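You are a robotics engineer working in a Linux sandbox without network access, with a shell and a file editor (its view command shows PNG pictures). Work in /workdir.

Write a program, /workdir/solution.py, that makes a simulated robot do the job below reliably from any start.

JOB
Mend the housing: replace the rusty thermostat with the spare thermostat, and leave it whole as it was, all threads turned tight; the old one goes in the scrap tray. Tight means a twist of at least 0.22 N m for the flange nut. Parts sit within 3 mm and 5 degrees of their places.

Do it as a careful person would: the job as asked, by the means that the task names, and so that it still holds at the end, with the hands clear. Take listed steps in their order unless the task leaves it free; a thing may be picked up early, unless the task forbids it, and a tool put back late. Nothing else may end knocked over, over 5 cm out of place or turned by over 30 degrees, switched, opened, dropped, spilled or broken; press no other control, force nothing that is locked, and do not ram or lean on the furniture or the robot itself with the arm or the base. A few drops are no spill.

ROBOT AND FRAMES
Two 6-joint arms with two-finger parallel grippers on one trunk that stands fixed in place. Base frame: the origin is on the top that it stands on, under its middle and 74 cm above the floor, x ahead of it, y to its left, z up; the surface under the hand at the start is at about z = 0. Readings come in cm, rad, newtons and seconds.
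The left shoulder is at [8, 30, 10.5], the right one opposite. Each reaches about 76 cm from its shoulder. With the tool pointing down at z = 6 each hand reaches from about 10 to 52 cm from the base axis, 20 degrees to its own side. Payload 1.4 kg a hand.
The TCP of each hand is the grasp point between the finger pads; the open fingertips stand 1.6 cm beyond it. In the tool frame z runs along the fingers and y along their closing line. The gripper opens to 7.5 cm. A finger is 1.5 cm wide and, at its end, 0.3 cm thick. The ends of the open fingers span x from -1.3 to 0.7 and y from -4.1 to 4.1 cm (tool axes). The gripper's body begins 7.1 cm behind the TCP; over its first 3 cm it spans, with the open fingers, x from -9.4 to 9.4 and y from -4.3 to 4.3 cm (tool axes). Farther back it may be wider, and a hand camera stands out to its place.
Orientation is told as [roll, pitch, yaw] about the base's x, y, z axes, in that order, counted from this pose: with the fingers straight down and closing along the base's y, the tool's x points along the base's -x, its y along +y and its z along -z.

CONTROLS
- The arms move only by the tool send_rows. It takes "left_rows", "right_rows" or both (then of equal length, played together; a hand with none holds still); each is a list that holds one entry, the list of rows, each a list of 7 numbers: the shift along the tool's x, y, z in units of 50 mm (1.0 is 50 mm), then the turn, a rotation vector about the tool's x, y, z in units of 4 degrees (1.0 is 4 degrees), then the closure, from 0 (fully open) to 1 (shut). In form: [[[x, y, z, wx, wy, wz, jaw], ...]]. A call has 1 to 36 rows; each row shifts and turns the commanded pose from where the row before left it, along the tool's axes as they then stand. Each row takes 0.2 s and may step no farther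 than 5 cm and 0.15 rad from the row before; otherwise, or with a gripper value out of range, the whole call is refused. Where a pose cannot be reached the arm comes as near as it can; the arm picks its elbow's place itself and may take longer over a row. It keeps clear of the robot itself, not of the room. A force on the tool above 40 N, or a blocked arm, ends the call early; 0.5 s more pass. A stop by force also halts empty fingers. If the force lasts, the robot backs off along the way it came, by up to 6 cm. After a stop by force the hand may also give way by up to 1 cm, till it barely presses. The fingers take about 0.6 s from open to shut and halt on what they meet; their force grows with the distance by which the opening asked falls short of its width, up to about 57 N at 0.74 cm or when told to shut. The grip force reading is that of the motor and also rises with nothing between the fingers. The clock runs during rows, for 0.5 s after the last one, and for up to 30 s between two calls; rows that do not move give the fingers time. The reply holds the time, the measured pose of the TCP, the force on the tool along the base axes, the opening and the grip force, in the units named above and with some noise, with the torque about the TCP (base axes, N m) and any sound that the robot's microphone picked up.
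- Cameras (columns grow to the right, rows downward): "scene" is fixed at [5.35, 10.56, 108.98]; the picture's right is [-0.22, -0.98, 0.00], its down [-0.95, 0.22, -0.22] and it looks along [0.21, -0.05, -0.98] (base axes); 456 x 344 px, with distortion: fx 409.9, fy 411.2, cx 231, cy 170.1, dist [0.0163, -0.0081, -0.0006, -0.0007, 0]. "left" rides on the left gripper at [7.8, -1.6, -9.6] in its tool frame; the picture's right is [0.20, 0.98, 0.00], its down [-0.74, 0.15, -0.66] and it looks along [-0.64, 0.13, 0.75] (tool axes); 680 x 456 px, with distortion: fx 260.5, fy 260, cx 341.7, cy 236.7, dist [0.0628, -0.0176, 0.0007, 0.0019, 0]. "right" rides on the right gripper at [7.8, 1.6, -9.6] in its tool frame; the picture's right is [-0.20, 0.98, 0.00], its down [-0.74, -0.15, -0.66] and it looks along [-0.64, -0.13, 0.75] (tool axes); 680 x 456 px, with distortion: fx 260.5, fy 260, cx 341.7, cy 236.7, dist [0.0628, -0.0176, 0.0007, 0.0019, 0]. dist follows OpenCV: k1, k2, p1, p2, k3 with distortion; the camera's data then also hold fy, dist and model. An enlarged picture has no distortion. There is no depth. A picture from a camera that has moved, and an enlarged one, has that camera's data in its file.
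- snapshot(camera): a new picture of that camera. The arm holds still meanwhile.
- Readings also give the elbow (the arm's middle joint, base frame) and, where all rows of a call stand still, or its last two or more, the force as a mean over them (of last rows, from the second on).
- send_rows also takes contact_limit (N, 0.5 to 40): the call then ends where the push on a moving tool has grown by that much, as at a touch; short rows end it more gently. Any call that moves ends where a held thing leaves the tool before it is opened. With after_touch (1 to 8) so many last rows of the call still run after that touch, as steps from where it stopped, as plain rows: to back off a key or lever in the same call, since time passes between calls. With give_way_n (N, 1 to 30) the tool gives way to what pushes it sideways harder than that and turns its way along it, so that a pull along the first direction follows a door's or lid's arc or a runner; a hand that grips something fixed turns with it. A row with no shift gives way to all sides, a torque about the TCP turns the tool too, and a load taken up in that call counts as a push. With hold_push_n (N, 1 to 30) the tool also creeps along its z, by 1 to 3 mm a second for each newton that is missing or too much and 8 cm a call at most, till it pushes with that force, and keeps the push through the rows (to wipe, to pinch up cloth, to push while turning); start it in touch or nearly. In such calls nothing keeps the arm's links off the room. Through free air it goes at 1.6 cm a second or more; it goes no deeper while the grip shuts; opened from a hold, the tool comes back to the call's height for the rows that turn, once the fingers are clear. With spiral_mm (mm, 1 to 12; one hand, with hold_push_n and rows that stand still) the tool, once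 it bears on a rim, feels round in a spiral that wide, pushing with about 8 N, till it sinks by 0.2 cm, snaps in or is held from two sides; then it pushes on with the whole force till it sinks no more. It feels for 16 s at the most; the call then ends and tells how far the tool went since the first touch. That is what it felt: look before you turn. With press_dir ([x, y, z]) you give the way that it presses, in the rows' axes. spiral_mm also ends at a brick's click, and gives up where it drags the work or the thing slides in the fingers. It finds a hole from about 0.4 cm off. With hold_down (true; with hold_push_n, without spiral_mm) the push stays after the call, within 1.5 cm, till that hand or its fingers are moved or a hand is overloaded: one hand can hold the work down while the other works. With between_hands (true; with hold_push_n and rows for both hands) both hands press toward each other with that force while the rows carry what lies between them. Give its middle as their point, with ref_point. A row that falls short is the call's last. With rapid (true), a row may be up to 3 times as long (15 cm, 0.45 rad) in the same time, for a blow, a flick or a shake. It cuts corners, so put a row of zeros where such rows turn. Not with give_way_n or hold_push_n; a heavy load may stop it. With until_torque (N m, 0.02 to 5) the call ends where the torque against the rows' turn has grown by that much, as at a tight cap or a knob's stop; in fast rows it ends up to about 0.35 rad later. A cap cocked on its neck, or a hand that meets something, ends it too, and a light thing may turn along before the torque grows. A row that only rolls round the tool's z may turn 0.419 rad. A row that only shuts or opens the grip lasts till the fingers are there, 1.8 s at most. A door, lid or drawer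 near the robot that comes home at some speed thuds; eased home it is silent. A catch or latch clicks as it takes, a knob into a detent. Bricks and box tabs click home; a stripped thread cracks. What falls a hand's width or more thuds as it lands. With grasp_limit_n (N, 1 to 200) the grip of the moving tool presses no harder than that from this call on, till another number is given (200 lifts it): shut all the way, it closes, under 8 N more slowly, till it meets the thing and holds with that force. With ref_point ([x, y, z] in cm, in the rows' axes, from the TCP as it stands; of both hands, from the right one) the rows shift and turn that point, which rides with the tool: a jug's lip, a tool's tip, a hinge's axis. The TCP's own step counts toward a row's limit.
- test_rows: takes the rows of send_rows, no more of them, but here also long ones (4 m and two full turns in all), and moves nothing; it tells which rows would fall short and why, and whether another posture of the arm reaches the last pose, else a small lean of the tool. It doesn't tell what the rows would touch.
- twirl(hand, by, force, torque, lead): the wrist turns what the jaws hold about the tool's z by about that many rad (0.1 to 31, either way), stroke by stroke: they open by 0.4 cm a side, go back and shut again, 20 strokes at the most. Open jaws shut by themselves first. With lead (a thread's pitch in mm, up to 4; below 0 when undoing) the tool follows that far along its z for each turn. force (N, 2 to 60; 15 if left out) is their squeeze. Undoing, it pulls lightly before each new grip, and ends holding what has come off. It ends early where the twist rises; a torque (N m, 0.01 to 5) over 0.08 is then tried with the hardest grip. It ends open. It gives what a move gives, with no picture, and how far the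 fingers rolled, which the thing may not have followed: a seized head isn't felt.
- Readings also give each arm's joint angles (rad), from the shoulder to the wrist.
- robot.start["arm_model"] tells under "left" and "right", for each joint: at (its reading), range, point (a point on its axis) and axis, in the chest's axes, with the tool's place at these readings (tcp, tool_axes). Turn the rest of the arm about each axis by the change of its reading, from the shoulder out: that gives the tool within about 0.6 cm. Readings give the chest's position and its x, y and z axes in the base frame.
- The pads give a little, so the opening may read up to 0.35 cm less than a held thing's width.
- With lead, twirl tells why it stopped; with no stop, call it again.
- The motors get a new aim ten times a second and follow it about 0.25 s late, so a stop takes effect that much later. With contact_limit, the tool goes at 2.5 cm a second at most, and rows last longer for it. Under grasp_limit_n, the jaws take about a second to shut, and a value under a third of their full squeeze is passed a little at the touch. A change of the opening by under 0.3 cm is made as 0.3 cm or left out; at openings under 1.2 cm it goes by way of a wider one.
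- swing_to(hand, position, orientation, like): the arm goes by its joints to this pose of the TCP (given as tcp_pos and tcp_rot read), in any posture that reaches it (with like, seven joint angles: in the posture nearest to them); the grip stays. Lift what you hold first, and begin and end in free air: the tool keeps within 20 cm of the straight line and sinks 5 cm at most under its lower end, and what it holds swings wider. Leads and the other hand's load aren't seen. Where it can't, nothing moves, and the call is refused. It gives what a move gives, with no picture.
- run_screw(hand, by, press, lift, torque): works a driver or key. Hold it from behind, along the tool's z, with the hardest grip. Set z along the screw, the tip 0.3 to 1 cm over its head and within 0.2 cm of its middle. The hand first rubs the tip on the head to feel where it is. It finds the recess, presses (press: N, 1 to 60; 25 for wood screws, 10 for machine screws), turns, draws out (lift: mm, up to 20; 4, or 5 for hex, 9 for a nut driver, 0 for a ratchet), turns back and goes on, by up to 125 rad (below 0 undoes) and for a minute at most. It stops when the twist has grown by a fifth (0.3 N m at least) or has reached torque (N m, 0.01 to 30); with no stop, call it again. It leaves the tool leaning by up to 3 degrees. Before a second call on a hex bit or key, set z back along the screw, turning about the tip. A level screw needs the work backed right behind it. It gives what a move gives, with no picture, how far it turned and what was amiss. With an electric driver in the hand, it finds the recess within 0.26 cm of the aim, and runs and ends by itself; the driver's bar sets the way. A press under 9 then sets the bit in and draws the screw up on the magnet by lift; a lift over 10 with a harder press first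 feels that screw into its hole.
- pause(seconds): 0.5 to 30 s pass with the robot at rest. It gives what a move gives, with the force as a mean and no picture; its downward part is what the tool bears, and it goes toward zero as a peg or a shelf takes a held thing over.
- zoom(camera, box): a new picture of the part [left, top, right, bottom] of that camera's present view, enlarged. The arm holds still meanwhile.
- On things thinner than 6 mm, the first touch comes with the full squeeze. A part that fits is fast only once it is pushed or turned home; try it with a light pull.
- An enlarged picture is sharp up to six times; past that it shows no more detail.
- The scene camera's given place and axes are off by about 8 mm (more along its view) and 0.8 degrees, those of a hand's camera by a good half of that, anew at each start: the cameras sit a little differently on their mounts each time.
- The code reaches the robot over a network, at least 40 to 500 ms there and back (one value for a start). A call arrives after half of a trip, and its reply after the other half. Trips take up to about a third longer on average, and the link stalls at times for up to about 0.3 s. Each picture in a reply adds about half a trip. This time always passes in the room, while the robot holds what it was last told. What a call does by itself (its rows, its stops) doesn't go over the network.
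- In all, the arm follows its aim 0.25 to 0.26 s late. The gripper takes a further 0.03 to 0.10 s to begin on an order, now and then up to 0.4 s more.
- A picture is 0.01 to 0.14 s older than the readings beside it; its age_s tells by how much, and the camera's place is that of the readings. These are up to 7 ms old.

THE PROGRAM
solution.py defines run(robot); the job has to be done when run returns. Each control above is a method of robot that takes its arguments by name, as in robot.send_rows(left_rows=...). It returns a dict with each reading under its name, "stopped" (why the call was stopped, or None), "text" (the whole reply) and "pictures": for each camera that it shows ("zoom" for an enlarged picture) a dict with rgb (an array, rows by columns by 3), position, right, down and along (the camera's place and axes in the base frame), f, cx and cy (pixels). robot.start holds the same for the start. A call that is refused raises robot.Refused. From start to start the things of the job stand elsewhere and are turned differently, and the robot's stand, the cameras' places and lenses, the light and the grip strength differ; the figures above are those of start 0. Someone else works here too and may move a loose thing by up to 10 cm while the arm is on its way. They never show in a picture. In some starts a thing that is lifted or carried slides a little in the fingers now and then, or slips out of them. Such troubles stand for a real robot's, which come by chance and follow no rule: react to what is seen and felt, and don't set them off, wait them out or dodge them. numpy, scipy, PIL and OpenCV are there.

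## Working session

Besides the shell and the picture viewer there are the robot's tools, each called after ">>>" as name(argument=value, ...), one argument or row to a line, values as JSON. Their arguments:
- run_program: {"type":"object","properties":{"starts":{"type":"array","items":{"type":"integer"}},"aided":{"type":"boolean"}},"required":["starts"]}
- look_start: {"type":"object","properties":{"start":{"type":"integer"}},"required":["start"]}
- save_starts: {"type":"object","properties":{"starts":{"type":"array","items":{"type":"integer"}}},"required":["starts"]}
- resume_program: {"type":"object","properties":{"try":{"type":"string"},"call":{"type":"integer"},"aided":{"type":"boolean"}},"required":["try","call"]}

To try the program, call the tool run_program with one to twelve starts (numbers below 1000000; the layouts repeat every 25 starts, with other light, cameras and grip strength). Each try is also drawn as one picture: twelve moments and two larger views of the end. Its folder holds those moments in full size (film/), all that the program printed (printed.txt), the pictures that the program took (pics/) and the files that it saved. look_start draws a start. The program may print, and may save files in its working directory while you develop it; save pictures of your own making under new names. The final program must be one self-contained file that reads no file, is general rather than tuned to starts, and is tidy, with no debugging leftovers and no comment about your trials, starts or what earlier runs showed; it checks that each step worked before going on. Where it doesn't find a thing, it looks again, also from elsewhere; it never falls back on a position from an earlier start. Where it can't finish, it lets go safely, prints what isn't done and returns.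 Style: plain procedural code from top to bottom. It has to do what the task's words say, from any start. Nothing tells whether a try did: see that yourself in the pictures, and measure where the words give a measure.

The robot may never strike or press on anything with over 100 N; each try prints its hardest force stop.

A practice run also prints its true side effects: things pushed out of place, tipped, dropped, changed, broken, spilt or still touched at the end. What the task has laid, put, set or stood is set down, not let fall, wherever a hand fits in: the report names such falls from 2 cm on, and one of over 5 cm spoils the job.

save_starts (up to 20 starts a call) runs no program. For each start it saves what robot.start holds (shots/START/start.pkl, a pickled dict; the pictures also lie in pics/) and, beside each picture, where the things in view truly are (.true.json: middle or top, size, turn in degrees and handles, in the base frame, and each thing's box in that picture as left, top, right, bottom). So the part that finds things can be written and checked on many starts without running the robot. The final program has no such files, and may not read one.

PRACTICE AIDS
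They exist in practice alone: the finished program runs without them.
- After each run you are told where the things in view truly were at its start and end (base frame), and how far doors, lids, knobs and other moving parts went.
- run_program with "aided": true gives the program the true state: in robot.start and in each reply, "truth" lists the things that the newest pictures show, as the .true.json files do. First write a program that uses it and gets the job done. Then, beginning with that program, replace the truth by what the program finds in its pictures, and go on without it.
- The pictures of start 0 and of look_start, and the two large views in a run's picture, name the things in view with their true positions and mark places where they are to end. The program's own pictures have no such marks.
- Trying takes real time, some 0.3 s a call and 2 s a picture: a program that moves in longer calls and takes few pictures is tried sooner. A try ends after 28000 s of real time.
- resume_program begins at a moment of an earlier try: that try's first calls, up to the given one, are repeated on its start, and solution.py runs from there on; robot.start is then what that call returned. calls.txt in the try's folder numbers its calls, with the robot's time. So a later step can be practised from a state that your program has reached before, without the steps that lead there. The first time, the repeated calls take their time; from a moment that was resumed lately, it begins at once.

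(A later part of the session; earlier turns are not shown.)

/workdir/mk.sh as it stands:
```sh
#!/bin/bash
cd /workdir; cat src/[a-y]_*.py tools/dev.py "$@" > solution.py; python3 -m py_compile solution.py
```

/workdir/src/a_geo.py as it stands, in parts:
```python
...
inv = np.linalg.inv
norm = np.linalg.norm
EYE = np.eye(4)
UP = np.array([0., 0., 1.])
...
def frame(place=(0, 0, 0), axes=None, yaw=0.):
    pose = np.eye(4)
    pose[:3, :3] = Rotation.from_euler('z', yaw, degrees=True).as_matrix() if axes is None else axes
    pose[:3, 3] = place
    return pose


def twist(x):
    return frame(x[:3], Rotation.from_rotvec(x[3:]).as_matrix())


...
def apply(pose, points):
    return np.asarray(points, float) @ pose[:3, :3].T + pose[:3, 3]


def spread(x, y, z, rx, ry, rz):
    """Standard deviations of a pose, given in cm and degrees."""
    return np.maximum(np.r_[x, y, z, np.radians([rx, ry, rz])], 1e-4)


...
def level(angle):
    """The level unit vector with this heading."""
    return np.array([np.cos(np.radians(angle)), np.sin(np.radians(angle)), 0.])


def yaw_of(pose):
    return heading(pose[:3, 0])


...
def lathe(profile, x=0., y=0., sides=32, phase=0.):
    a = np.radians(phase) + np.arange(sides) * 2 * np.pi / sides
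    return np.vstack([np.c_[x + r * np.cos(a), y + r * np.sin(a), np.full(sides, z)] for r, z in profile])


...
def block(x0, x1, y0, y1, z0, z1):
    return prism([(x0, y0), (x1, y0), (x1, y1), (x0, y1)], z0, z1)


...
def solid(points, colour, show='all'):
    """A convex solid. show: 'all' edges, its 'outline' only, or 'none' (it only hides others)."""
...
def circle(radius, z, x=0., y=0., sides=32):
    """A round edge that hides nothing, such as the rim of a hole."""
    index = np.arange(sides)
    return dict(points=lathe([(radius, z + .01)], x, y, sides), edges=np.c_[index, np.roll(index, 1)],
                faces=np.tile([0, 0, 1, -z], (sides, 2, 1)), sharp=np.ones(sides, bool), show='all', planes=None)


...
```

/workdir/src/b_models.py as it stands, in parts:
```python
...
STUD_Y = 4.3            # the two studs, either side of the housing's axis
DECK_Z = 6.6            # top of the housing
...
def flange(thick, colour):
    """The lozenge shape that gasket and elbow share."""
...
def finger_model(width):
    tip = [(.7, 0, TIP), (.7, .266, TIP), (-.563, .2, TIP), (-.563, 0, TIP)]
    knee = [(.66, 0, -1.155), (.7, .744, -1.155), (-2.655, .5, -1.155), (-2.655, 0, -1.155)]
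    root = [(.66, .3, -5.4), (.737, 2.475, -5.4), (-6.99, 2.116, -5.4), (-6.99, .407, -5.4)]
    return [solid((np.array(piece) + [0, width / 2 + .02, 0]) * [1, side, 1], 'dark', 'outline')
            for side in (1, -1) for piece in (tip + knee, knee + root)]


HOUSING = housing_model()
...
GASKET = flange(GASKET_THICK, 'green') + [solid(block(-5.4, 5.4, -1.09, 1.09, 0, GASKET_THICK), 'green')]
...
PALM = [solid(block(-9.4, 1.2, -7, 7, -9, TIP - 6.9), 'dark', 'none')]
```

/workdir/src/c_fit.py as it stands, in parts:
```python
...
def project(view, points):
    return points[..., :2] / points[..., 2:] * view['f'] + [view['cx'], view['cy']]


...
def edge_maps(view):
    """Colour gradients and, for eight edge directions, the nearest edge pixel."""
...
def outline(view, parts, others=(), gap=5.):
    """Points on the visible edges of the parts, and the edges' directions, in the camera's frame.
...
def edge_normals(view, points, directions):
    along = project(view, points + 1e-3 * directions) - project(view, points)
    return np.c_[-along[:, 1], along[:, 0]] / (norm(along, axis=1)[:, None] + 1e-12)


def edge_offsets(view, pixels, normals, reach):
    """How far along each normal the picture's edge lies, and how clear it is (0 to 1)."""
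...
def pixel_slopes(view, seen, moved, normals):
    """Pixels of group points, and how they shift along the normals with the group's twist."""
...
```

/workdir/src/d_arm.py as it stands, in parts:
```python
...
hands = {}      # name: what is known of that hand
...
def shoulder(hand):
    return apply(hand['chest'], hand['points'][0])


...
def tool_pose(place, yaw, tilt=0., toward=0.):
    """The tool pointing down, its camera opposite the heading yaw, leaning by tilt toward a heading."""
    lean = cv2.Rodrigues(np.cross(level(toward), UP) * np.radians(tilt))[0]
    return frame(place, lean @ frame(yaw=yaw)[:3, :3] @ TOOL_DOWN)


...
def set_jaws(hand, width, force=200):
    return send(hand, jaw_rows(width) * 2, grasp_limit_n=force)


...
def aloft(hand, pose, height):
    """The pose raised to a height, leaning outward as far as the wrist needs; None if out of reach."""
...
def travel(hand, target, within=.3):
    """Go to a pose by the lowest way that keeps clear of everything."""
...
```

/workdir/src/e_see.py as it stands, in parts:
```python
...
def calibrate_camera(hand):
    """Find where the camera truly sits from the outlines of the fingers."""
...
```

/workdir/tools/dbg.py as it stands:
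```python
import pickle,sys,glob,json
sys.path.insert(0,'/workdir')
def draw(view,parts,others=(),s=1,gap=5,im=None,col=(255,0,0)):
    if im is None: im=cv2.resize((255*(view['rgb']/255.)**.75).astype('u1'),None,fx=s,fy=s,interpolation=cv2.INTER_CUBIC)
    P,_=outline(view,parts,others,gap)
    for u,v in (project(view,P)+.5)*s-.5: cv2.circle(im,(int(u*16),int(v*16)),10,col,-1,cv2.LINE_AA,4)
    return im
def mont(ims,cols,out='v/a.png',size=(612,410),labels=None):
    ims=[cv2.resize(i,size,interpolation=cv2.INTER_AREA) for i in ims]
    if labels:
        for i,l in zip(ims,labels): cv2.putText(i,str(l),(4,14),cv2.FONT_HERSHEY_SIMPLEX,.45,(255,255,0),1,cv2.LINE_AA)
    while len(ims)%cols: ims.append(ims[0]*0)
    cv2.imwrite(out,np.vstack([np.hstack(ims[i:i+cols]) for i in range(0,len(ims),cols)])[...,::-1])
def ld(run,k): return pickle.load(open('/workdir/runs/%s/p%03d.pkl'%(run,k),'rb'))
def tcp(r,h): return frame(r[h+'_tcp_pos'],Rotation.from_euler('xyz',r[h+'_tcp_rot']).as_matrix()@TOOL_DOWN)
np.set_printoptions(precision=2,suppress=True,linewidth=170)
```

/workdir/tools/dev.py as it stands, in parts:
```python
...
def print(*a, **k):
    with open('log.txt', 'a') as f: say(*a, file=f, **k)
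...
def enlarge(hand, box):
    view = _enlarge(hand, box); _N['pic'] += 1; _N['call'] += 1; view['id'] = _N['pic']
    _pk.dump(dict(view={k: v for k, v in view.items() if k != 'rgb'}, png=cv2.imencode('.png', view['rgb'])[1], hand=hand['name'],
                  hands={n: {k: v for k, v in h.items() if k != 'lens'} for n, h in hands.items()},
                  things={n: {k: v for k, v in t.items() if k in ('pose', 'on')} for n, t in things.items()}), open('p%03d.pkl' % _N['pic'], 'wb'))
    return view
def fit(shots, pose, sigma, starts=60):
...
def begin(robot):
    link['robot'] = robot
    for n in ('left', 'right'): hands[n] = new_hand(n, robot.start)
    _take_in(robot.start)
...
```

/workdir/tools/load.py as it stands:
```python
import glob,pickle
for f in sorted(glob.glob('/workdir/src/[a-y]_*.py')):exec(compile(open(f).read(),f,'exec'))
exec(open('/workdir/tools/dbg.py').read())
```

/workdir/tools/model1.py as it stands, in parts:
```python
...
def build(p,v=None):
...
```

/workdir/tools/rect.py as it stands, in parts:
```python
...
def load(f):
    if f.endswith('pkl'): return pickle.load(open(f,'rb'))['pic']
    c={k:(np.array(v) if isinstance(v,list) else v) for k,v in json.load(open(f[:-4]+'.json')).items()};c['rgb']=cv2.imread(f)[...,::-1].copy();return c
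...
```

View /workdir/v/a.png

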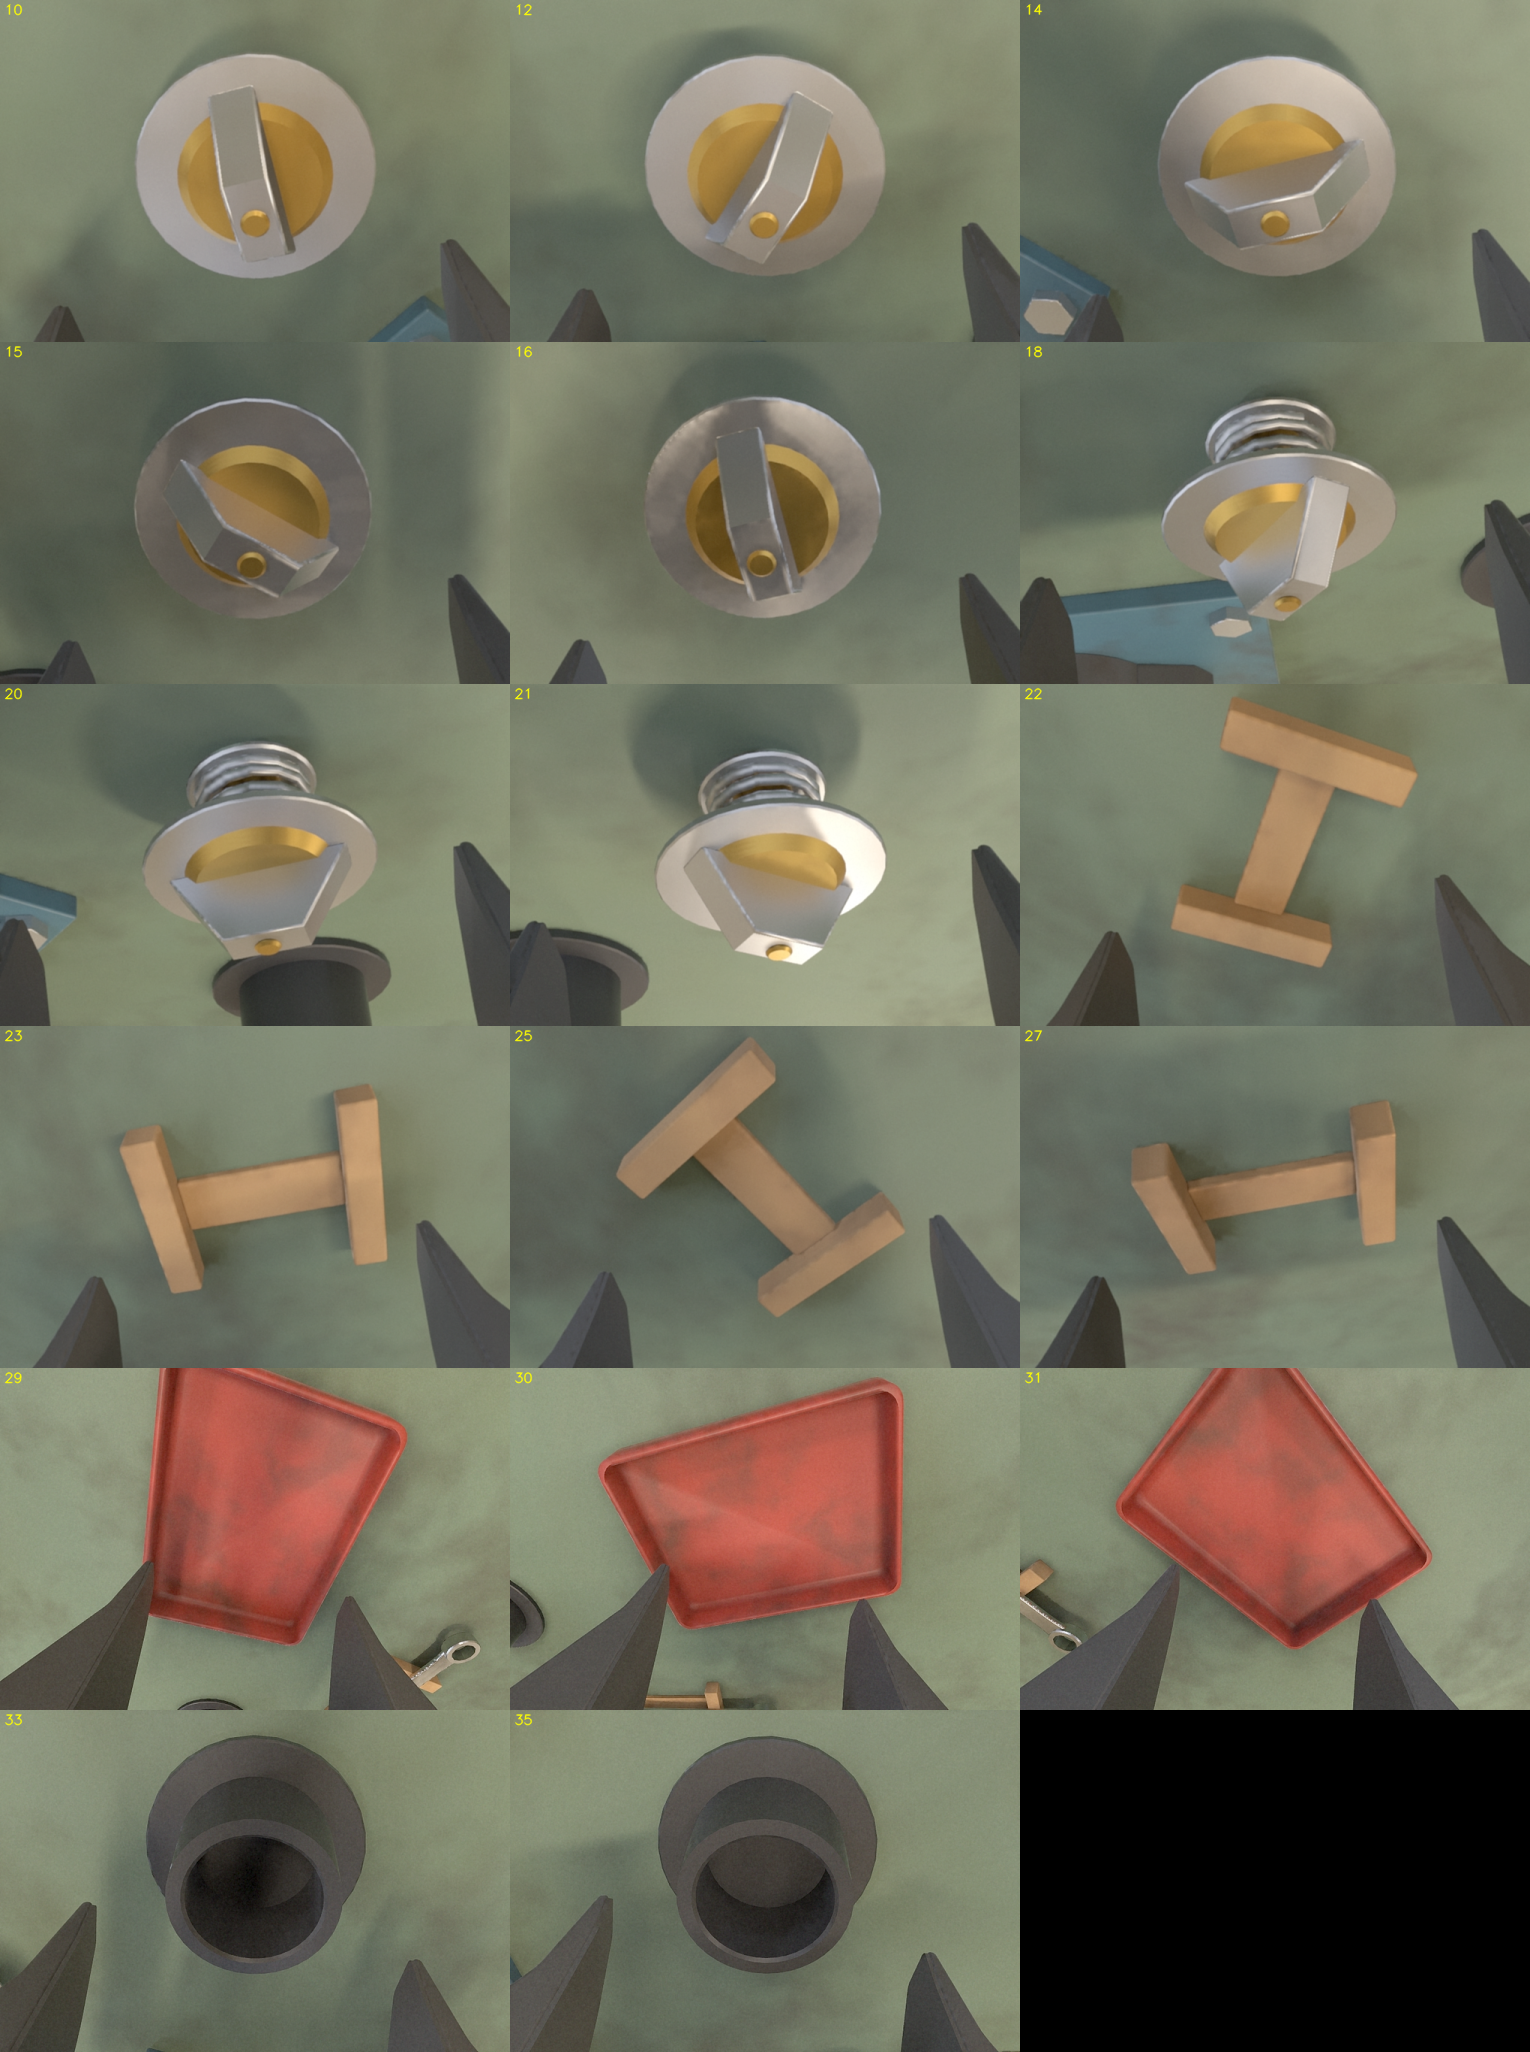

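```bash
cd /workdir && grep -h STOP runs/019_start*/log.txt; cat > tools/pfit.py <<'EOF'
from scipy.optimize import least_squares
def V(run,k):
    d=ld(run,k);v=dict(d['view'],rgb=cv2.imdecode(d['png'],1));h=d['hands'][d['hand']]
    return dict(view=v,cam=h['pose']@h['mount'],others=[(PALM,h['pose']),(finger_model(h['width']),h['pose'])],d=d,h=h)
def pfit(views,build,par,free,rounds=(4,3,2,2),sig=spread(.2,.2,.1,.4,.4,.4)):
    """views have 'pose' (object in base); optimises shape parameters and each view's pose (with a prior)."""
    for v in views:v.setdefault('x',np.zeros(6))
    for reach in rounds:
        base=build(par);alts=[build({**par,k:par[k]+.02}) for k in free];rows=[];rhs=[];ms=[]
        for i,v in enumerate(views):
            view=edge_maps(v['view']);seen=inv(v['cam'])@v['pose']@twist(v['x']);oth=[(m,inv(v['cam'])@p) for m,p in v['others']]
            P,D=outline(view,[(base,seen)],oth,4);n=edge_normals(view,P,D);px,sl=pixel_slopes(view,seen,apply(inv(seen),P),n);off,w=edge_offsets(view,px,n,reach)
            J=np.zeros((len(P),len(free)+6*len(views)));J[:,len(free)+6*i:][:,:6]=sl
            for j,m in enumerate(alts):
                Q,E=outline(view,[(m,seen)],oth,1.5);q=project(view,Q);nq=edge_normals(view,Q,E)
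                dd=norm(px[:,None]-q[None],axis=2)+20*(1-np.abs(n@nq.T));k=dd.argmin(1)
                J[:,j]=((q[k]-px)*nq[k]).sum(1)*np.sign((nq[k]*n).sum(1))/.02*(dd.min(1)<2.5)
            ww=np.sqrt(w/(1+(3*off/reach)**2)*.3);rows.append(J*ww[:,None]);rhs.append(off*ww);ms.append(np.mean((w>0)*(.5+.5*w)*np.exp(-(off/1.3)**2)))
        pr=np.r_[np.full(len(free),3.),np.tile(1/sig,len(views))]
        s=np.linalg.lstsq(np.vstack(rows+[np.diag(pr)]),np.concatenate(rhs+[-pr*np.r_[np.zeros(len(free)),np.concatenate([v['x'] for v in views])]]),rcond=None)[0]
        for j,k in enumerate(free):par[k]+=s[j]
        for i,v in enumerate(views):v['x']=v['x']+s[len(free)+6*i:][:6]
    print(np.round(ms,2),{k:round(float(x),3) for k,x in par.items()})
def pshow(views,model,cols=3,size=(510,342)):
    mont([draw(v['view'],[(model,inv(v['cam'])@v['pose']@twist(v.get('x',np.zeros(6))))],[(m,inv(v['cam'])@p) for m,p in v['others']],gap=6) for v in views],cols,size=size)
EOF
cat > t14.py <<'EOF'
exec(open('tools/load.py').read());exec(open('tools/pfit.py').read())
def th(p):
    return [solid(lathe([(p['rb'],0),(p['rb'],.15)]),'steel'),solid(lathe([(p['rs'],0),(p['rs'],p['z0'])]),'steel','none'),
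      solid(lathe([(p['R'],p['z0']),(p['R'],p['z1'])]),'steel'),
      solid(lathe([(p['r1'],p['z1']),(p['r2'],p['z2'])]),'brass'),
      solid(np.vstack([block(-p['a'],p['a'],-p['w'],p['w'],p['z3'],p['z3']+.01),block(-p['b'],p['b'],-p['w'],p['w'],p['z4']-.01,p['z4'])]),'steel'),
      solid(lathe([(p['rp'],p['z4']),(p['rp'],p['z5'])],sides=16),'brass')]
par=dict(rb=1.6,rs=1.3,R=2.7,z0=2.9,z1=3.05,r1=1.7,r2=1.5,z2=3.3,a=2.05,b=.75,w=.5,z3=3.1,z4=4.9,rp=.26,z5=5.)
views=[V('019_start24',k) for k in(10,12,14,15,16,18,20,21)]
for v in views:
    p0=frame((20.8,-12.2,0),yaw=144);v['pose'],m=fit([(v['view'],v['cam'],[(th(par),EYE)],v['others'])],p0,spread(.3,.3,.05,.3,.3,3));print(m,v['pose'][:3,3],yaw_of(v['pose']))
for i in range(2):pfit(views,th,par,[k for k in par if k not in('rs',)],(7,6,5,4,3,2,2),spread(.2,.2,.05,.3,.3,2))
pshow(views[:1]+views[2:4]+views[5:],th(par))
EOF
python3 t14.py
```

```text
STOP {'fit': 7, 'pic': 16, 'call': 47, 't': 76.3} None ["right hand out of reach, approached as far as the arm can: row 9 (row 9: the arm would meet the robot's body; short by 0.2 cm and 0.087 rad)"]
STOP {'fit': 8, 'pic': 18, 'call': 57, 't': 92.8} None ['right hand out of reach, approached as far as the arm can: row 7 (row 7: joint 4 at its end (1 is at the shoulder); short by 1.7 cm and 0.105 rad)']
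STOP {'fit': 9, 'pic': 20, 'call': 55, 't': 68.5} None ["right hand out of reach, approached as far as the arm can: row 1 (row 1: the arm would meet the robot's body; short by 0.4 cm and 0.07 rad)"]
0.5941099252022316 [ 20.75 -12.19  -0.01] 143.9802718116982
0.5858705787120384 [ 20.74 -12.21  -0.03] 143.3669227431873
0.5587138337228238 [ 20.77 -12.18  -0.11] 144.10622468346966
0.5925726827703739 [ 20.73 -12.21  -0.09] 143.1343970857083
0.6201361413811801 [ 20.76 -12.22  -0.14] 143.40051231402182
0.42889779467681577 [ 20.67 -12.16  -0.06] 142.5779401718968
0.3826400441381865 [ 20.7  -12.22  -0.04] 143.4388919172458
0.42696210840650595 [ 20.67 -12.12   0.01] 145.09722753532333
[0.73 0.74 0.64 0.59 0.65 0.54 0.53 0.57] {'rb': 1.664, 'rs': 1.3, 'R': 2.752, 'z0': 2.767, 'z1': 2.897, 'r1': 1.914, 'r2': 1.526, 'z2': 3.226, 'a': 2.089, 'b': 0.902, 'w': 0.5, 'z3': 2.969, 'z4': 4.812, 'rp': 0.309, 'z5': 4.928}
[0.63 0.65 0.63 0.58 0.56 0.45 0.49 0.53] {'rb': 1.707, 'rs': 1.3, 'R': 2.796, 'z0': 2.594, 'z1': 2.718, 'r1': 2.474, 'r2': 1.598, 'z2': 3.154, 'a': 2.094, 'b': 0.929, 'w': 0.506, 'z3': 2.821, 'z4': 4.659, 'rp': 0.317, 'z5': 4.763}
```

View /workdir/v/a.png

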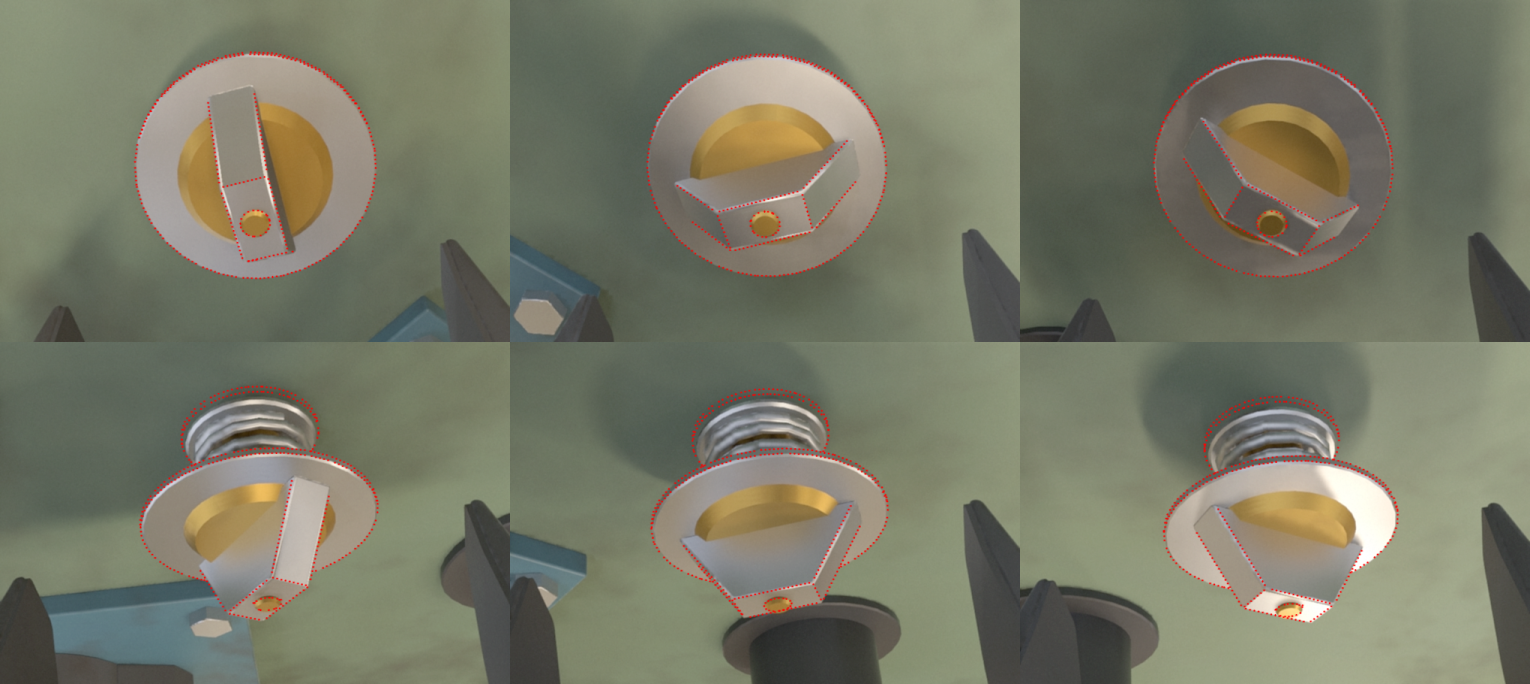

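```bash
cd /workdir && grep -l test_rows *.py tools/*.py; grep -h -i "would\|reach" runs/00*/printed.txt runs/01[0-4]*/printed.txt | cut -c1-260 | sort | uniq -c | sort -rn | head -12
cat > t14.py <<'EOF'
exec(open('tools/load.py').read());exec(open('tools/pfit.py').read())
def th(p):
    z=p['z1']
    return [solid(lathe([(p['rb'],p['zb']),(p['rb'],p['zb']+.15)]),'steel','outline'),solid(lathe([(p['rs'],0),(p['rs'],z)]),'steel','none'),
      solid(lathe([(p['R'],z-p['t']),(p['R'],z)]),'steel','outline'),circle(p['r1'],z),
      solid(lathe([(p['r1']-.03,z),(p['r2'],z+p['h2'])]),'brass','none'),circle(p['r2']+.01,z+p['h2']),
      solid(np.vstack([block(-p['a'],p['a'],-p['w'],p['w'],z+p['h3'],z+p['h3']+.01),block(-p['b'],p['b'],-p['w'],p['w'],z+p['h4']-.01,z+p['h4'])]),'steel'),
      solid(lathe([(p['rp'],z+p['h4']),(p['rp'],z+p['h4']+.1)],sides=16),'brass','outline')]
par=dict(rb=1.5,zb=0.1,rs=1.3,R=2.7,t=.15,z1=3.0,r1=1.7,r2=1.5,h2=.3,a=2.05,b=.88,w=.5,h3=.1,h4=1.9,rp=.3)
views=[V('019_start24',k) for k in(10,12,14,15,16,18,20,21)]
for v in views:
    p0=frame((20.8,-12.2,0),yaw=144);v['pose'],m=fit([(v['view'],v['cam'],[(th(par),EYE)],v['others'])],p0,spread(.3,.3,.05,.3,.3,3));print(m,v['pose'][:3,3],yaw_of(v['pose']))
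for i in range(2):pfit(views,th,par,[k for k in par if k not in('rs','R','z1','t')],(6,5,4,3,2,2),spread(.2,.2,.15,.3,.3,2))
for v in views:print((v['pose']@twist(v['x']))[:3,3])
pshow(views[:1]+views[2:4]+views[5:],th(par))
EOF
python3 t14.py
```

```text
      1 right hand out of reach, approached as far as the arm can: row 2 (row 2: joint 4 at its end (1 is at the shoulder); short by 2.6 cm and 0.0 rad)
      1 right hand out of reach, approached as far as the arm can: row 1 (row 1: joint 4 at its end (1 is at the shoulder); short by 0.8 cm and 0.14 rad)
0.5944692148630414 [ 20.77 -12.22  -0.01] 143.8375371014046
0.5788335671713606 [ 20.77 -12.2   -0.04] 143.8634594944553
0.5148994382612473 [ 20.82 -12.14  -0.13] 144.16532040031214
0.5260935276620788 [ 20.74 -12.15  -0.12] 142.17487331936903
0.5704291554541547 [ 20.71 -12.17  -0.18] 143.25747763091928
0.5305533664927105 [ 20.77 -12.15  -0.08] 144.5226882132123
0.5363895825017857 [ 20.76 -12.17  -0.04] 145.58783976266693
0.5860138823585581 [ 20.66 -12.    -0.04] 142.77610778876792
[0.83 0.81 0.71 0.7  0.77 0.53 0.54 0.58] {'rb': 1.494, 'zb': 0.095, 'rs': 1.3, 'R': 2.7, 't': 0.15, 'z1': 3.0, 'r1': 1.758, 'r2': 1.498, 'h2': 0.289, 'a': 2.07, 'b': 0.906, 'w': 0.497, 'h3': 0.04, 'h4': 1.871, 'rp': 0.308}
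[0.83 0.81 0.71 0.7  0.78 0.54 0.54 0.56] {'rb': 1.502, 'zb': 0.097, 'rs': 1.3, 'R': 2.7, 't': 0.15, 'z1': 3.0, 'r1': 1.759, 'r2': 1.499, 'h2': 0.286, 'a': 2.071, 'b': 0.907, 'w': 0.497, 'h3': 0.041, 'h4': 1.871, 'rp': 0.308}
[ 20.74 -12.2    0.02]
[ 20.76 -12.19  -0.02]
[ 20.83 -12.12  -0.16]
[ 20.75 -12.11  -0.16]
[ 20.7  -12.15  -0.2 ]
[ 20.84 -12.15  -0.1 ]
[ 20.81 -12.11  -0.08]
[ 20.67 -12.03   0.01]
```

View /workdir/v/a.png

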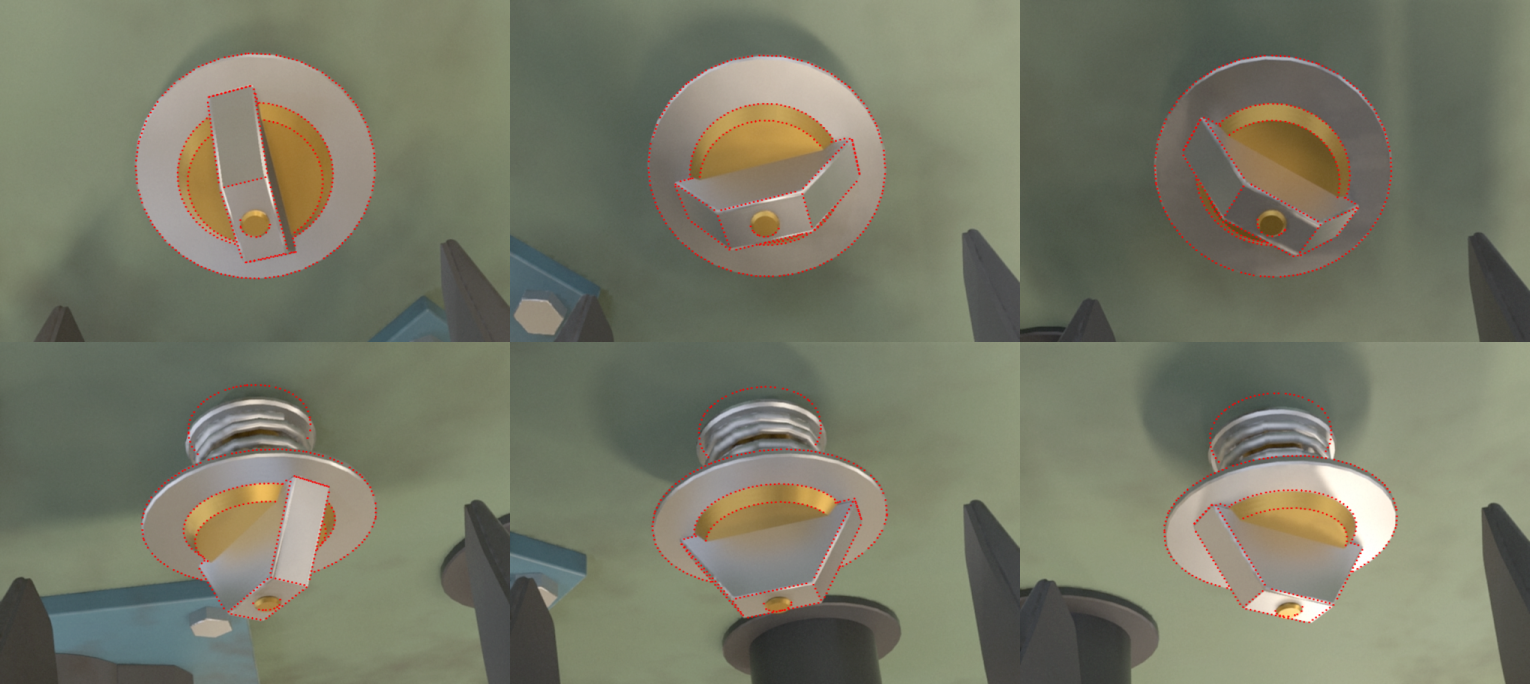

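```bash
cd /workdir && cat >> t14.py <<'EOF'
par['zb']=.6;par['rb']=1.55;pfit(views[5:],th,par,['zb','rb'],(6,5,4,3,2,2),spread(.2,.2,.15,.3,.3,2))
allv=[(views[6],th(par))]
def rest(p):return [solid(block(-p['a'],p['a'],*sorted((s*p['y0'],s*p['y1'])),0,p['h']),'wood') for s in(1,-1)]+[solid(block(-p['w'],p['w'],-p['y0'],p['y0'],0,p['hb']),'wood')]
def tray(p):
    def ring(a,b,r,z):return np.array([(sx*(a-r)+r*np.cos(t),sy*(b-r)+r*np.sin(t),z) for q,(sx,sy) in enumerate(((1,1),(-1,1),(-1,-1),(1,-1))) for t in np.radians(q*90+np.linspace(0,90,4))])
    return [solid(np.vstack([ring(p['a']-p['d'],p['b']-p['d'],p['r'],0),ring(p['a'],p['b'],p['r'],p['h'])]),'red','outline')]
def holder(p):return [solid(lathe([(p['R'],0),(p['R'],p['t'])]),'dark','outline'),solid(lathe([(p['r'],0),(p['r'],p['h'])]),'dark'),circle(p['ri'],p['h'])]
for build,p,ks,p0,free in((rest,dict(a=2.5,y0=2.4,y1=3.4,h=1.2,w=.7,hb=.3),(22,23,25,27),frame((26,-41,0)),['y0','w','hb','h']),
   (tray,dict(a=6.5,b=5.,d=.1,r=.6,h=2.15),(29,30,31),frame((25.3,16.2,0),yaw=-85),['a','b','d']),
   (holder,dict(R=3.4,t=.3,r=2.15,h=3.3,ri=1.8),(33,35),frame((29,-3,0)),['t','r','ri'])):
    vs=[V('019_start24',k) for k in ks]
    for v in vs:v['pose'],m=fit([(v['view'],v['cam'],[(build(p),EYE)],v['others'])],p0,spread(.4,.4,.15,.3,.3,2));print(m,v['pose'][:3,3],yaw_of(v['pose']))
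    pfit(vs,build,p,free,(7,6,5,4,3,2,2),spread(.3,.3,.2,.3,.3,2));allv+=[(vs[0],build(p)),(vs[-1],build(p))][:1+(build!=holder)]
vs=[V('015_start0',k) for k in(61,63,65,67)]+[V('015_start22',k) for k in(61,63)]
def gas(p):return flange(.3,'green')+[solid(block(-p['t'],p['t'],-p['w'],p['w'],0,.3),'green'),circle(p['r'],.3)]+[circle(p['h'],.3,0,s*STUD_Y,16) for s in(1,-1)]
p=dict(t=5.4,w=1.09,r=2.15,h=.48)
for v in vs:
    H=v['d']['things']['housing']['pose'];G=H@frame((0,0,DECK_Z))
    f,m=fit([(v['view'],v['cam'],[(HOUSING,EYE)],v['others']+[(GASKET,G)])],H,spread(.1,.1,.1,.3,.3,.3));v['cam']=H@inv(f)@v['cam'];v['others'].append((HOUSING,H));v['H']=H
    v['pose'],m2=fit([(v['view'],v['cam'],[(gas(p),EYE)],v['others'])],G,spread(.1,.1,.05,.3,.3,2));print(m,m2,(inv(H)@v['pose'])[:3,3],yaw_of(v['pose']))
pfit(vs,gas,p,list(p),(6,5,4,3,2,2),spread(.1,.1,.1,.3,.3,2));allv+=[(vs[0],gas(p)),(vs[3],gas(p))]
for v in vs:
    w=dict(v,x=np.zeros(6));w['pose'],m=fit([(v['view'],v['cam'],[(th(par)[3:],EYE)],v['others'][:2])],v['H']@frame((0,0,3.55),yaw=90),spread(.1,.1,.2,.3,.3,2));print('rusty',m,(inv(v['H'])@w['pose'])[:3,3],yaw_of(w['pose']))
w['others']=w['others'][:2];allv.append((w,th(par)[3:]))
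mont([draw(v['view'],[(model,inv(v['cam'])@v['pose']@twist(v['x']))],[(m,inv(v['cam'])@p) for m,p in v['others']],gap=6) for v,model in allv],3,size=(510,342))
EOF
python3 t14.py | tail -28
```

```text
[ 20.81 -12.11  -0.08]
[ 20.67 -12.03   0.01]
[0.61 0.64 0.63] {'rb': 1.58, 'zb': 0.61, 'rs': 1.3, 'R': 2.7, 't': 0.15, 'z1': 3.0, 'r1': 1.759, 'r2': 1.499, 'h2': 0.286, 'a': 2.071, 'b': 0.907, 'w': 0.497, 'h3': 0.041, 'h4': 1.871, 'rp': 0.308}
0.5981901596436114 [ 26.15 -41.03  -0.25] 0.31284484008862423
0.5938100834544696 [ 26.08 -40.89  -0.07] 0.14228728098629004
0.5586249511748895 [ 26.04 -40.97  -0.15] 0.0876781485778539
0.6518482436944553 [ 26.07 -41.06   0.01] -0.0005552579932796412
[0.84 0.83 0.75 0.83] {'a': 2.5, 'y0': 2.409, 'y1': 3.4, 'h': 1.106, 'w': 0.799, 'hb': 0.29}
0.9126658702326946 [24.92 16.39 -0.22] -84.82308924045212
0.8152290865060832 [24.85 16.27 -0.26] -85.05583855023971
0.9071777822400116 [24.92 16.14 -0.29] -85.03780342493934
[0.93 0.84 0.92] {'a': 6.486, 'b': 4.997, 'd': 0.08, 'r': 0.6, 'h': 2.15}
0.42881084390154955 [28.98 -2.98  0.09] 0.00844229624036624
0.42172259162302367 [29.01 -2.97  0.08] -0.0646866553147279
[0.61 0.68] {'R': 3.4, 't': 0.384, 'r': 2.006, 'h': 3.3, 'ri': 1.868}
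0.8537557671675507 0.6694407588566117 [-0.08 -0.06  6.6 ] -0.07021039001832759
0.806960901723973 0.7197991074085665 [-0.1  -0.08  6.63] 0.022467883467286898
0.8260046054746141 0.7146314124154938 [-0.07 -0.06  6.59] -0.031521782280362405
0.8446048277272912 0.6604018261004969 [-0.08 -0.06  6.61] -0.034117765561327916
0.7363231358599415 0.6798730097253867 [-0.03  0.04  6.64] 0.21158063587367648
0.7923953845238049 0.6797934487228174 [0.01 0.07 6.58] 0.15467456446509603
[0.72 0.75 0.76 0.66 0.73 0.72] {'t': 5.396, 'w': 1.083, 'r': 2.246, 'h': 0.472}
rusty 0.6147330025964206 [ 0.04 -0.01  3.36] 90.37955017397378
rusty 0.5528214930152938 [-0.03 -0.01  3.5 ] 89.61214270789426
rusty 0.6686522226031641 [ 0.04 -0.05  3.35] 90.31972122886289
rusty 0.6830115151327486 [ 0.02 -0.01  3.4 ] 90.22519449410525
rusty 0.5201978870206186 [-0.03 -0.01  3.49] 89.78374281007339
rusty 0.6122794372897857 [-0.    0.01  3.45] 90.42552804844254
```

View /workdir/v/a.png

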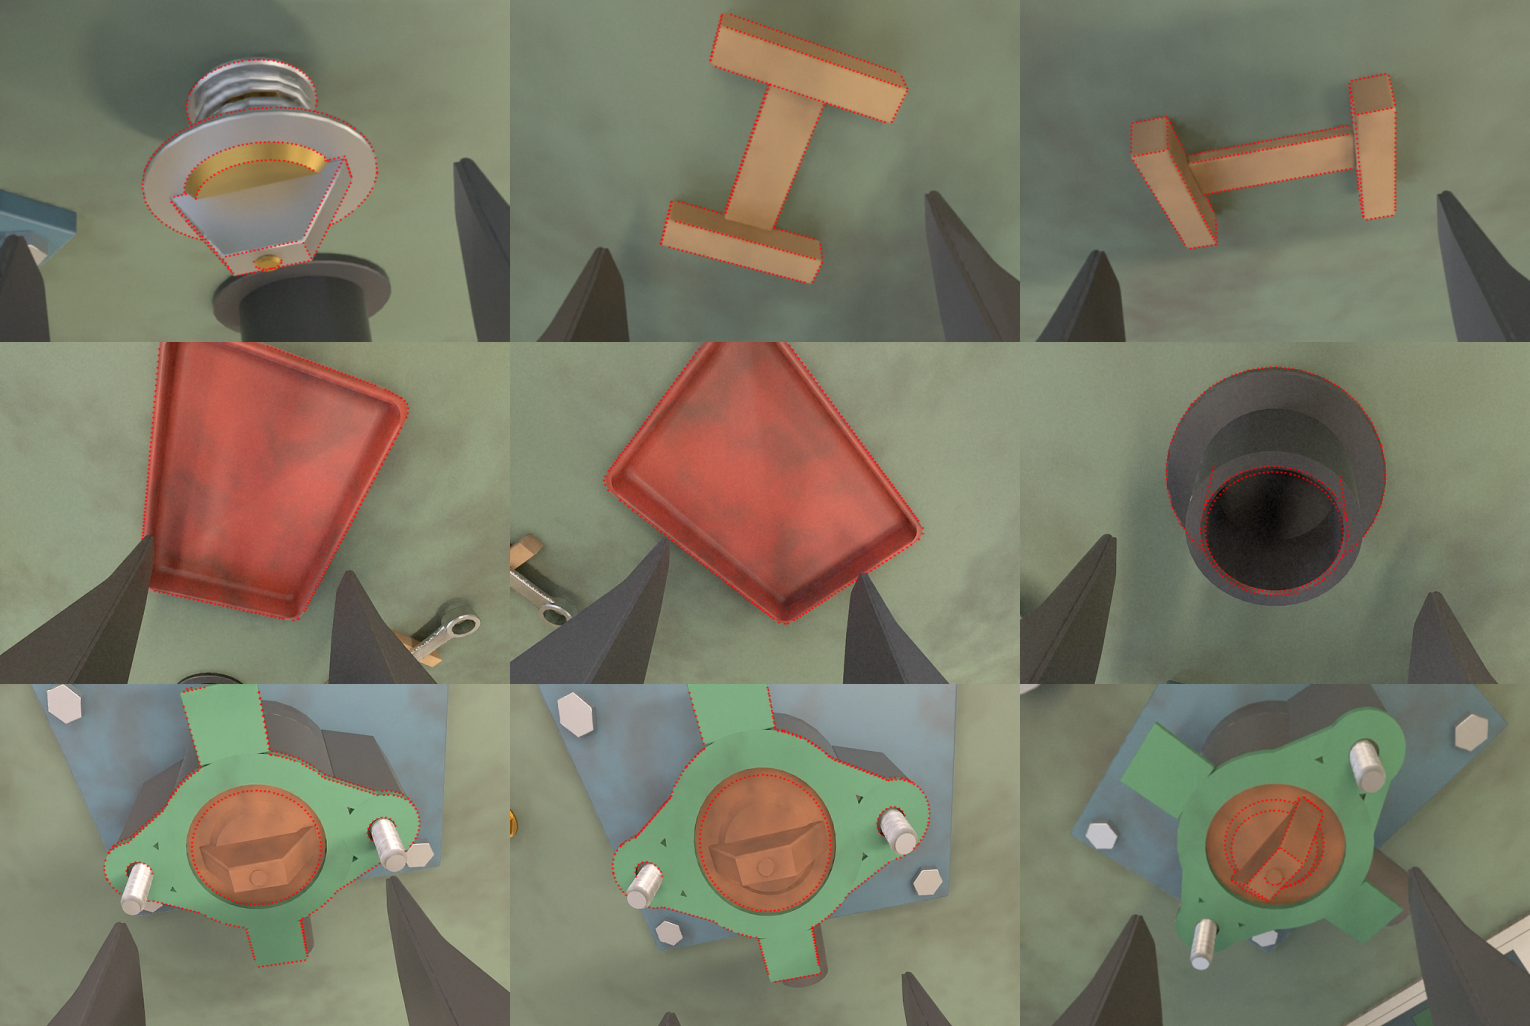

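```bash
cd /workdir && python3 - <<'EOF'
exec(open('tools/load.py').read())
ims=[]
for s in range(28):
    st=pickle.load(open('shots/%d/start.pkl'%s,'rb'));c=st['pictures']['scene'];ims.append(c['rgb'].copy())
    print(s,np.round(c['position']).astype(int).tolist(),round(c['f']),end=' | ')
print(c.keys(),{k:v for k,v in c.items() if k!='rgb'})
mont(ims[:20],5,size=(342,258),labels=range(20))
EOF
```

```text
0 [5, 11, 109] 410 | 1 [14, 20, 107] 345 | 2 [-21, 51, 73] 463 | 3 [-12, -12, 141] 463 | 4 [-17, -17, 143] 463 | 5 [-16, -41, 80] 452 | 6 [-18, 37, 96] 422 | 7 [0, -10, 103] 463 | 8 [-2, 15, 98] 389 | 9 [10, -9, 108] 424 | 10 [-22, -14, 145] 463 | 11 [3, -7, 113] 405 | 12 [0, -19, 102] 410 | 13 [-3, -2, 102] 448 | 14 [-32, -43, 76] 463 | 15 [-13, -41, 84] 463 | 16 [1, -24, 110] 431 | 17 [-2, -22, 109] 410 | 18 [0, -14, 110] 426 | 19 [18, -52, 97] 433 | 20 [9, -1, 109] 379 | 21 [-3, 14, 105] 402 | 22 [-18, -35, 85] 463 | 23 [-3, -5, 107] 418 | 24 [1, -3, 104] 399 | 25 [7, 9, 109] 408 | 26 [-28, 81, 153] 463 | 27 [-65, 57, 144] 463 | dict_keys(['position', 'right', 'down', 'along', 'f', 'cx', 'cy', 'fy', 'dist', 'model', 'age_s', 'rgb']) {'position': array([-64.55,  56.53, 143.6 ]), 'right': array([-0.56, -0.83,  0.  ]), 'down': array([-0.62,  0.43, -0.65]), 'along': array([ 0.54, -0.37, -0.76]), 'f': 463.4, 'cx': 231.0, 'cy': 170.1, 'fy': 464.9, 'dist': array([ 0.02, -0.01, -0.  , -0.  ,  0.  ]), 'model': 'radial', 'age_s': 0.02}
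```

View /workdir/v/a.png

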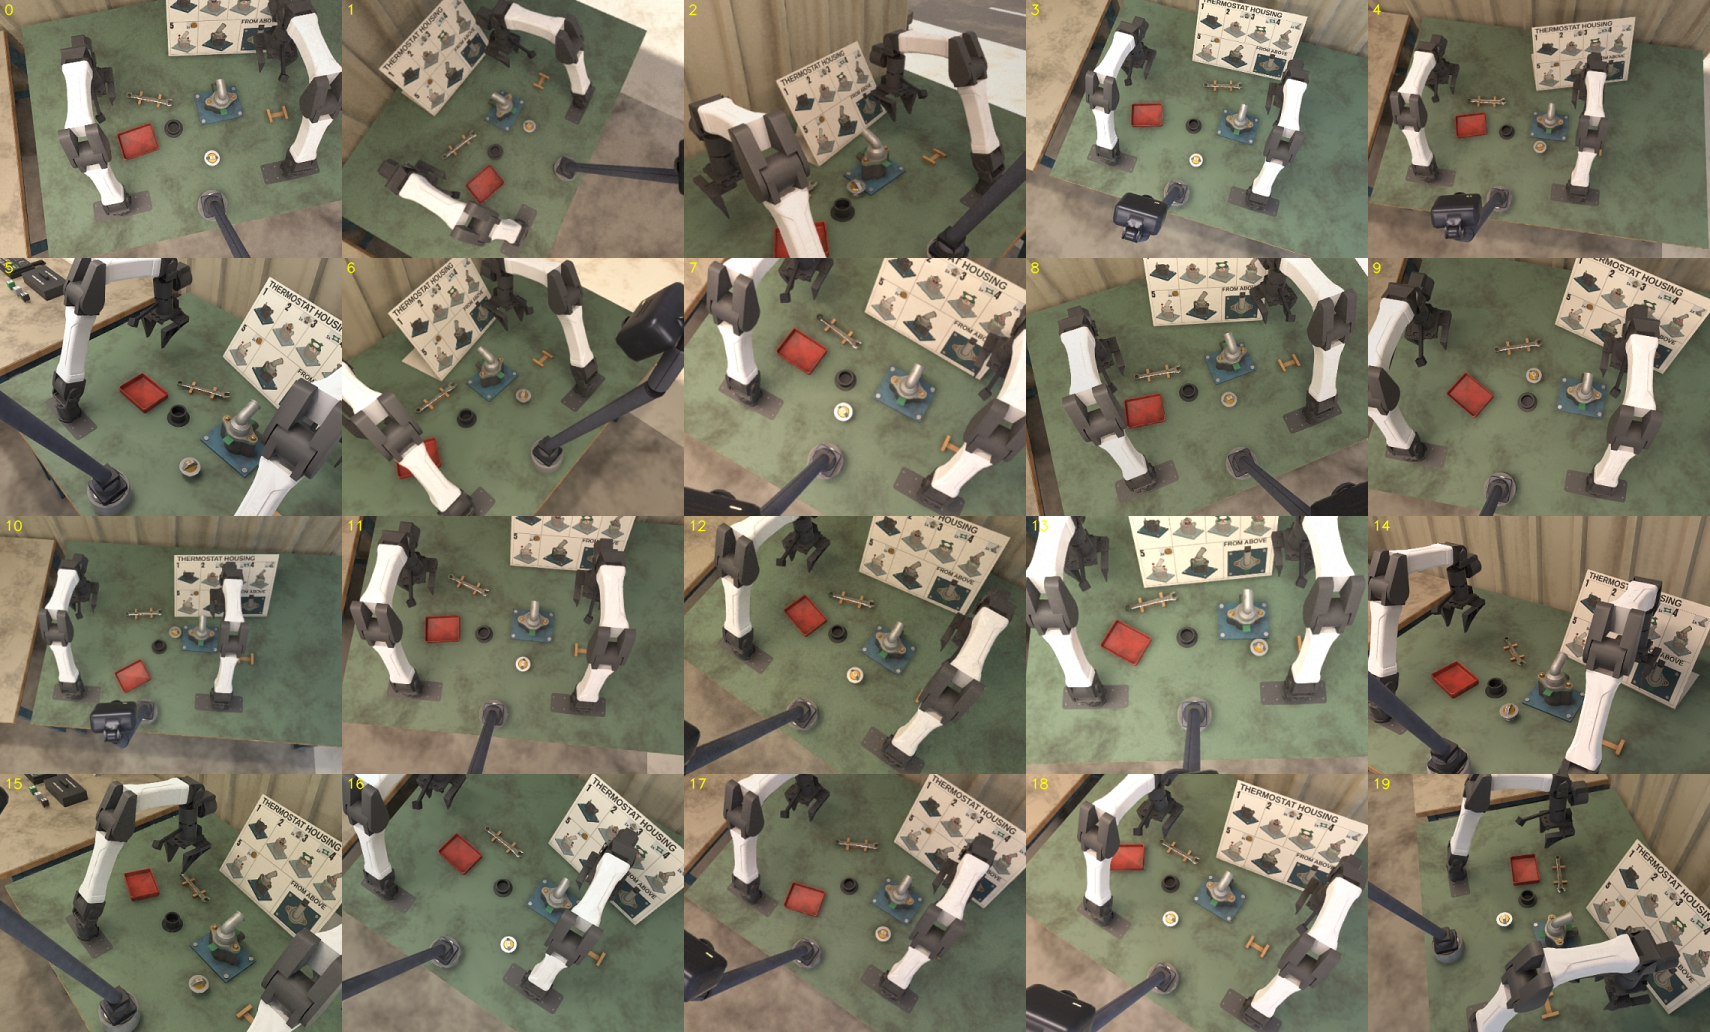

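```bash
cd /workdir && cat > x5.py <<'EOF'
def home(hand):
    s=np.sign(shoulder(hand)[1]);return tool_pose(shoulder(hand)*[1,1,0]+22*level(20*s)+16.5*UP,20*s)
def run(robot):
    begin(robot);_pk.dump(robot.start['truth'],open('truth.pkl','wb'))
    for h in hands.values():
        travel(h,home(h),1);print('cal',calibrate_camera(h));set_jaws(h,7.5)
    for h in hands.values():
        s=-np.sign(shoulder(h)[1])
        for az,yaw in((40,45),(60,90),(25,-10),(-30,70)):
            travel(h,aloft(h,tool_pose(shoulder(h)*[1,1,0]+22*level(az*s),yaw*s),18),1);enlarge(h,(0,0,680,456))
        travel(h,home(h),1)
    r=robot.test_rows(right_rows=[[[0,0,-2,0,0,0,0],[4,0,0,0,0,0,0]]]);print(r)
    r=robot.test_rows(right_rows=[[[0,0,1,0,0,0,0]]]);print(r)
EOF
./mk.sh x5.py && python3 tools/fake.py 3 2>&1 | tail -2
```

```text
      ^^^^^^^^^^^^^^^
AttributeError: 'Fake' object has no attribute 'test_rows'. Did you mean: 'send_rows'?
```

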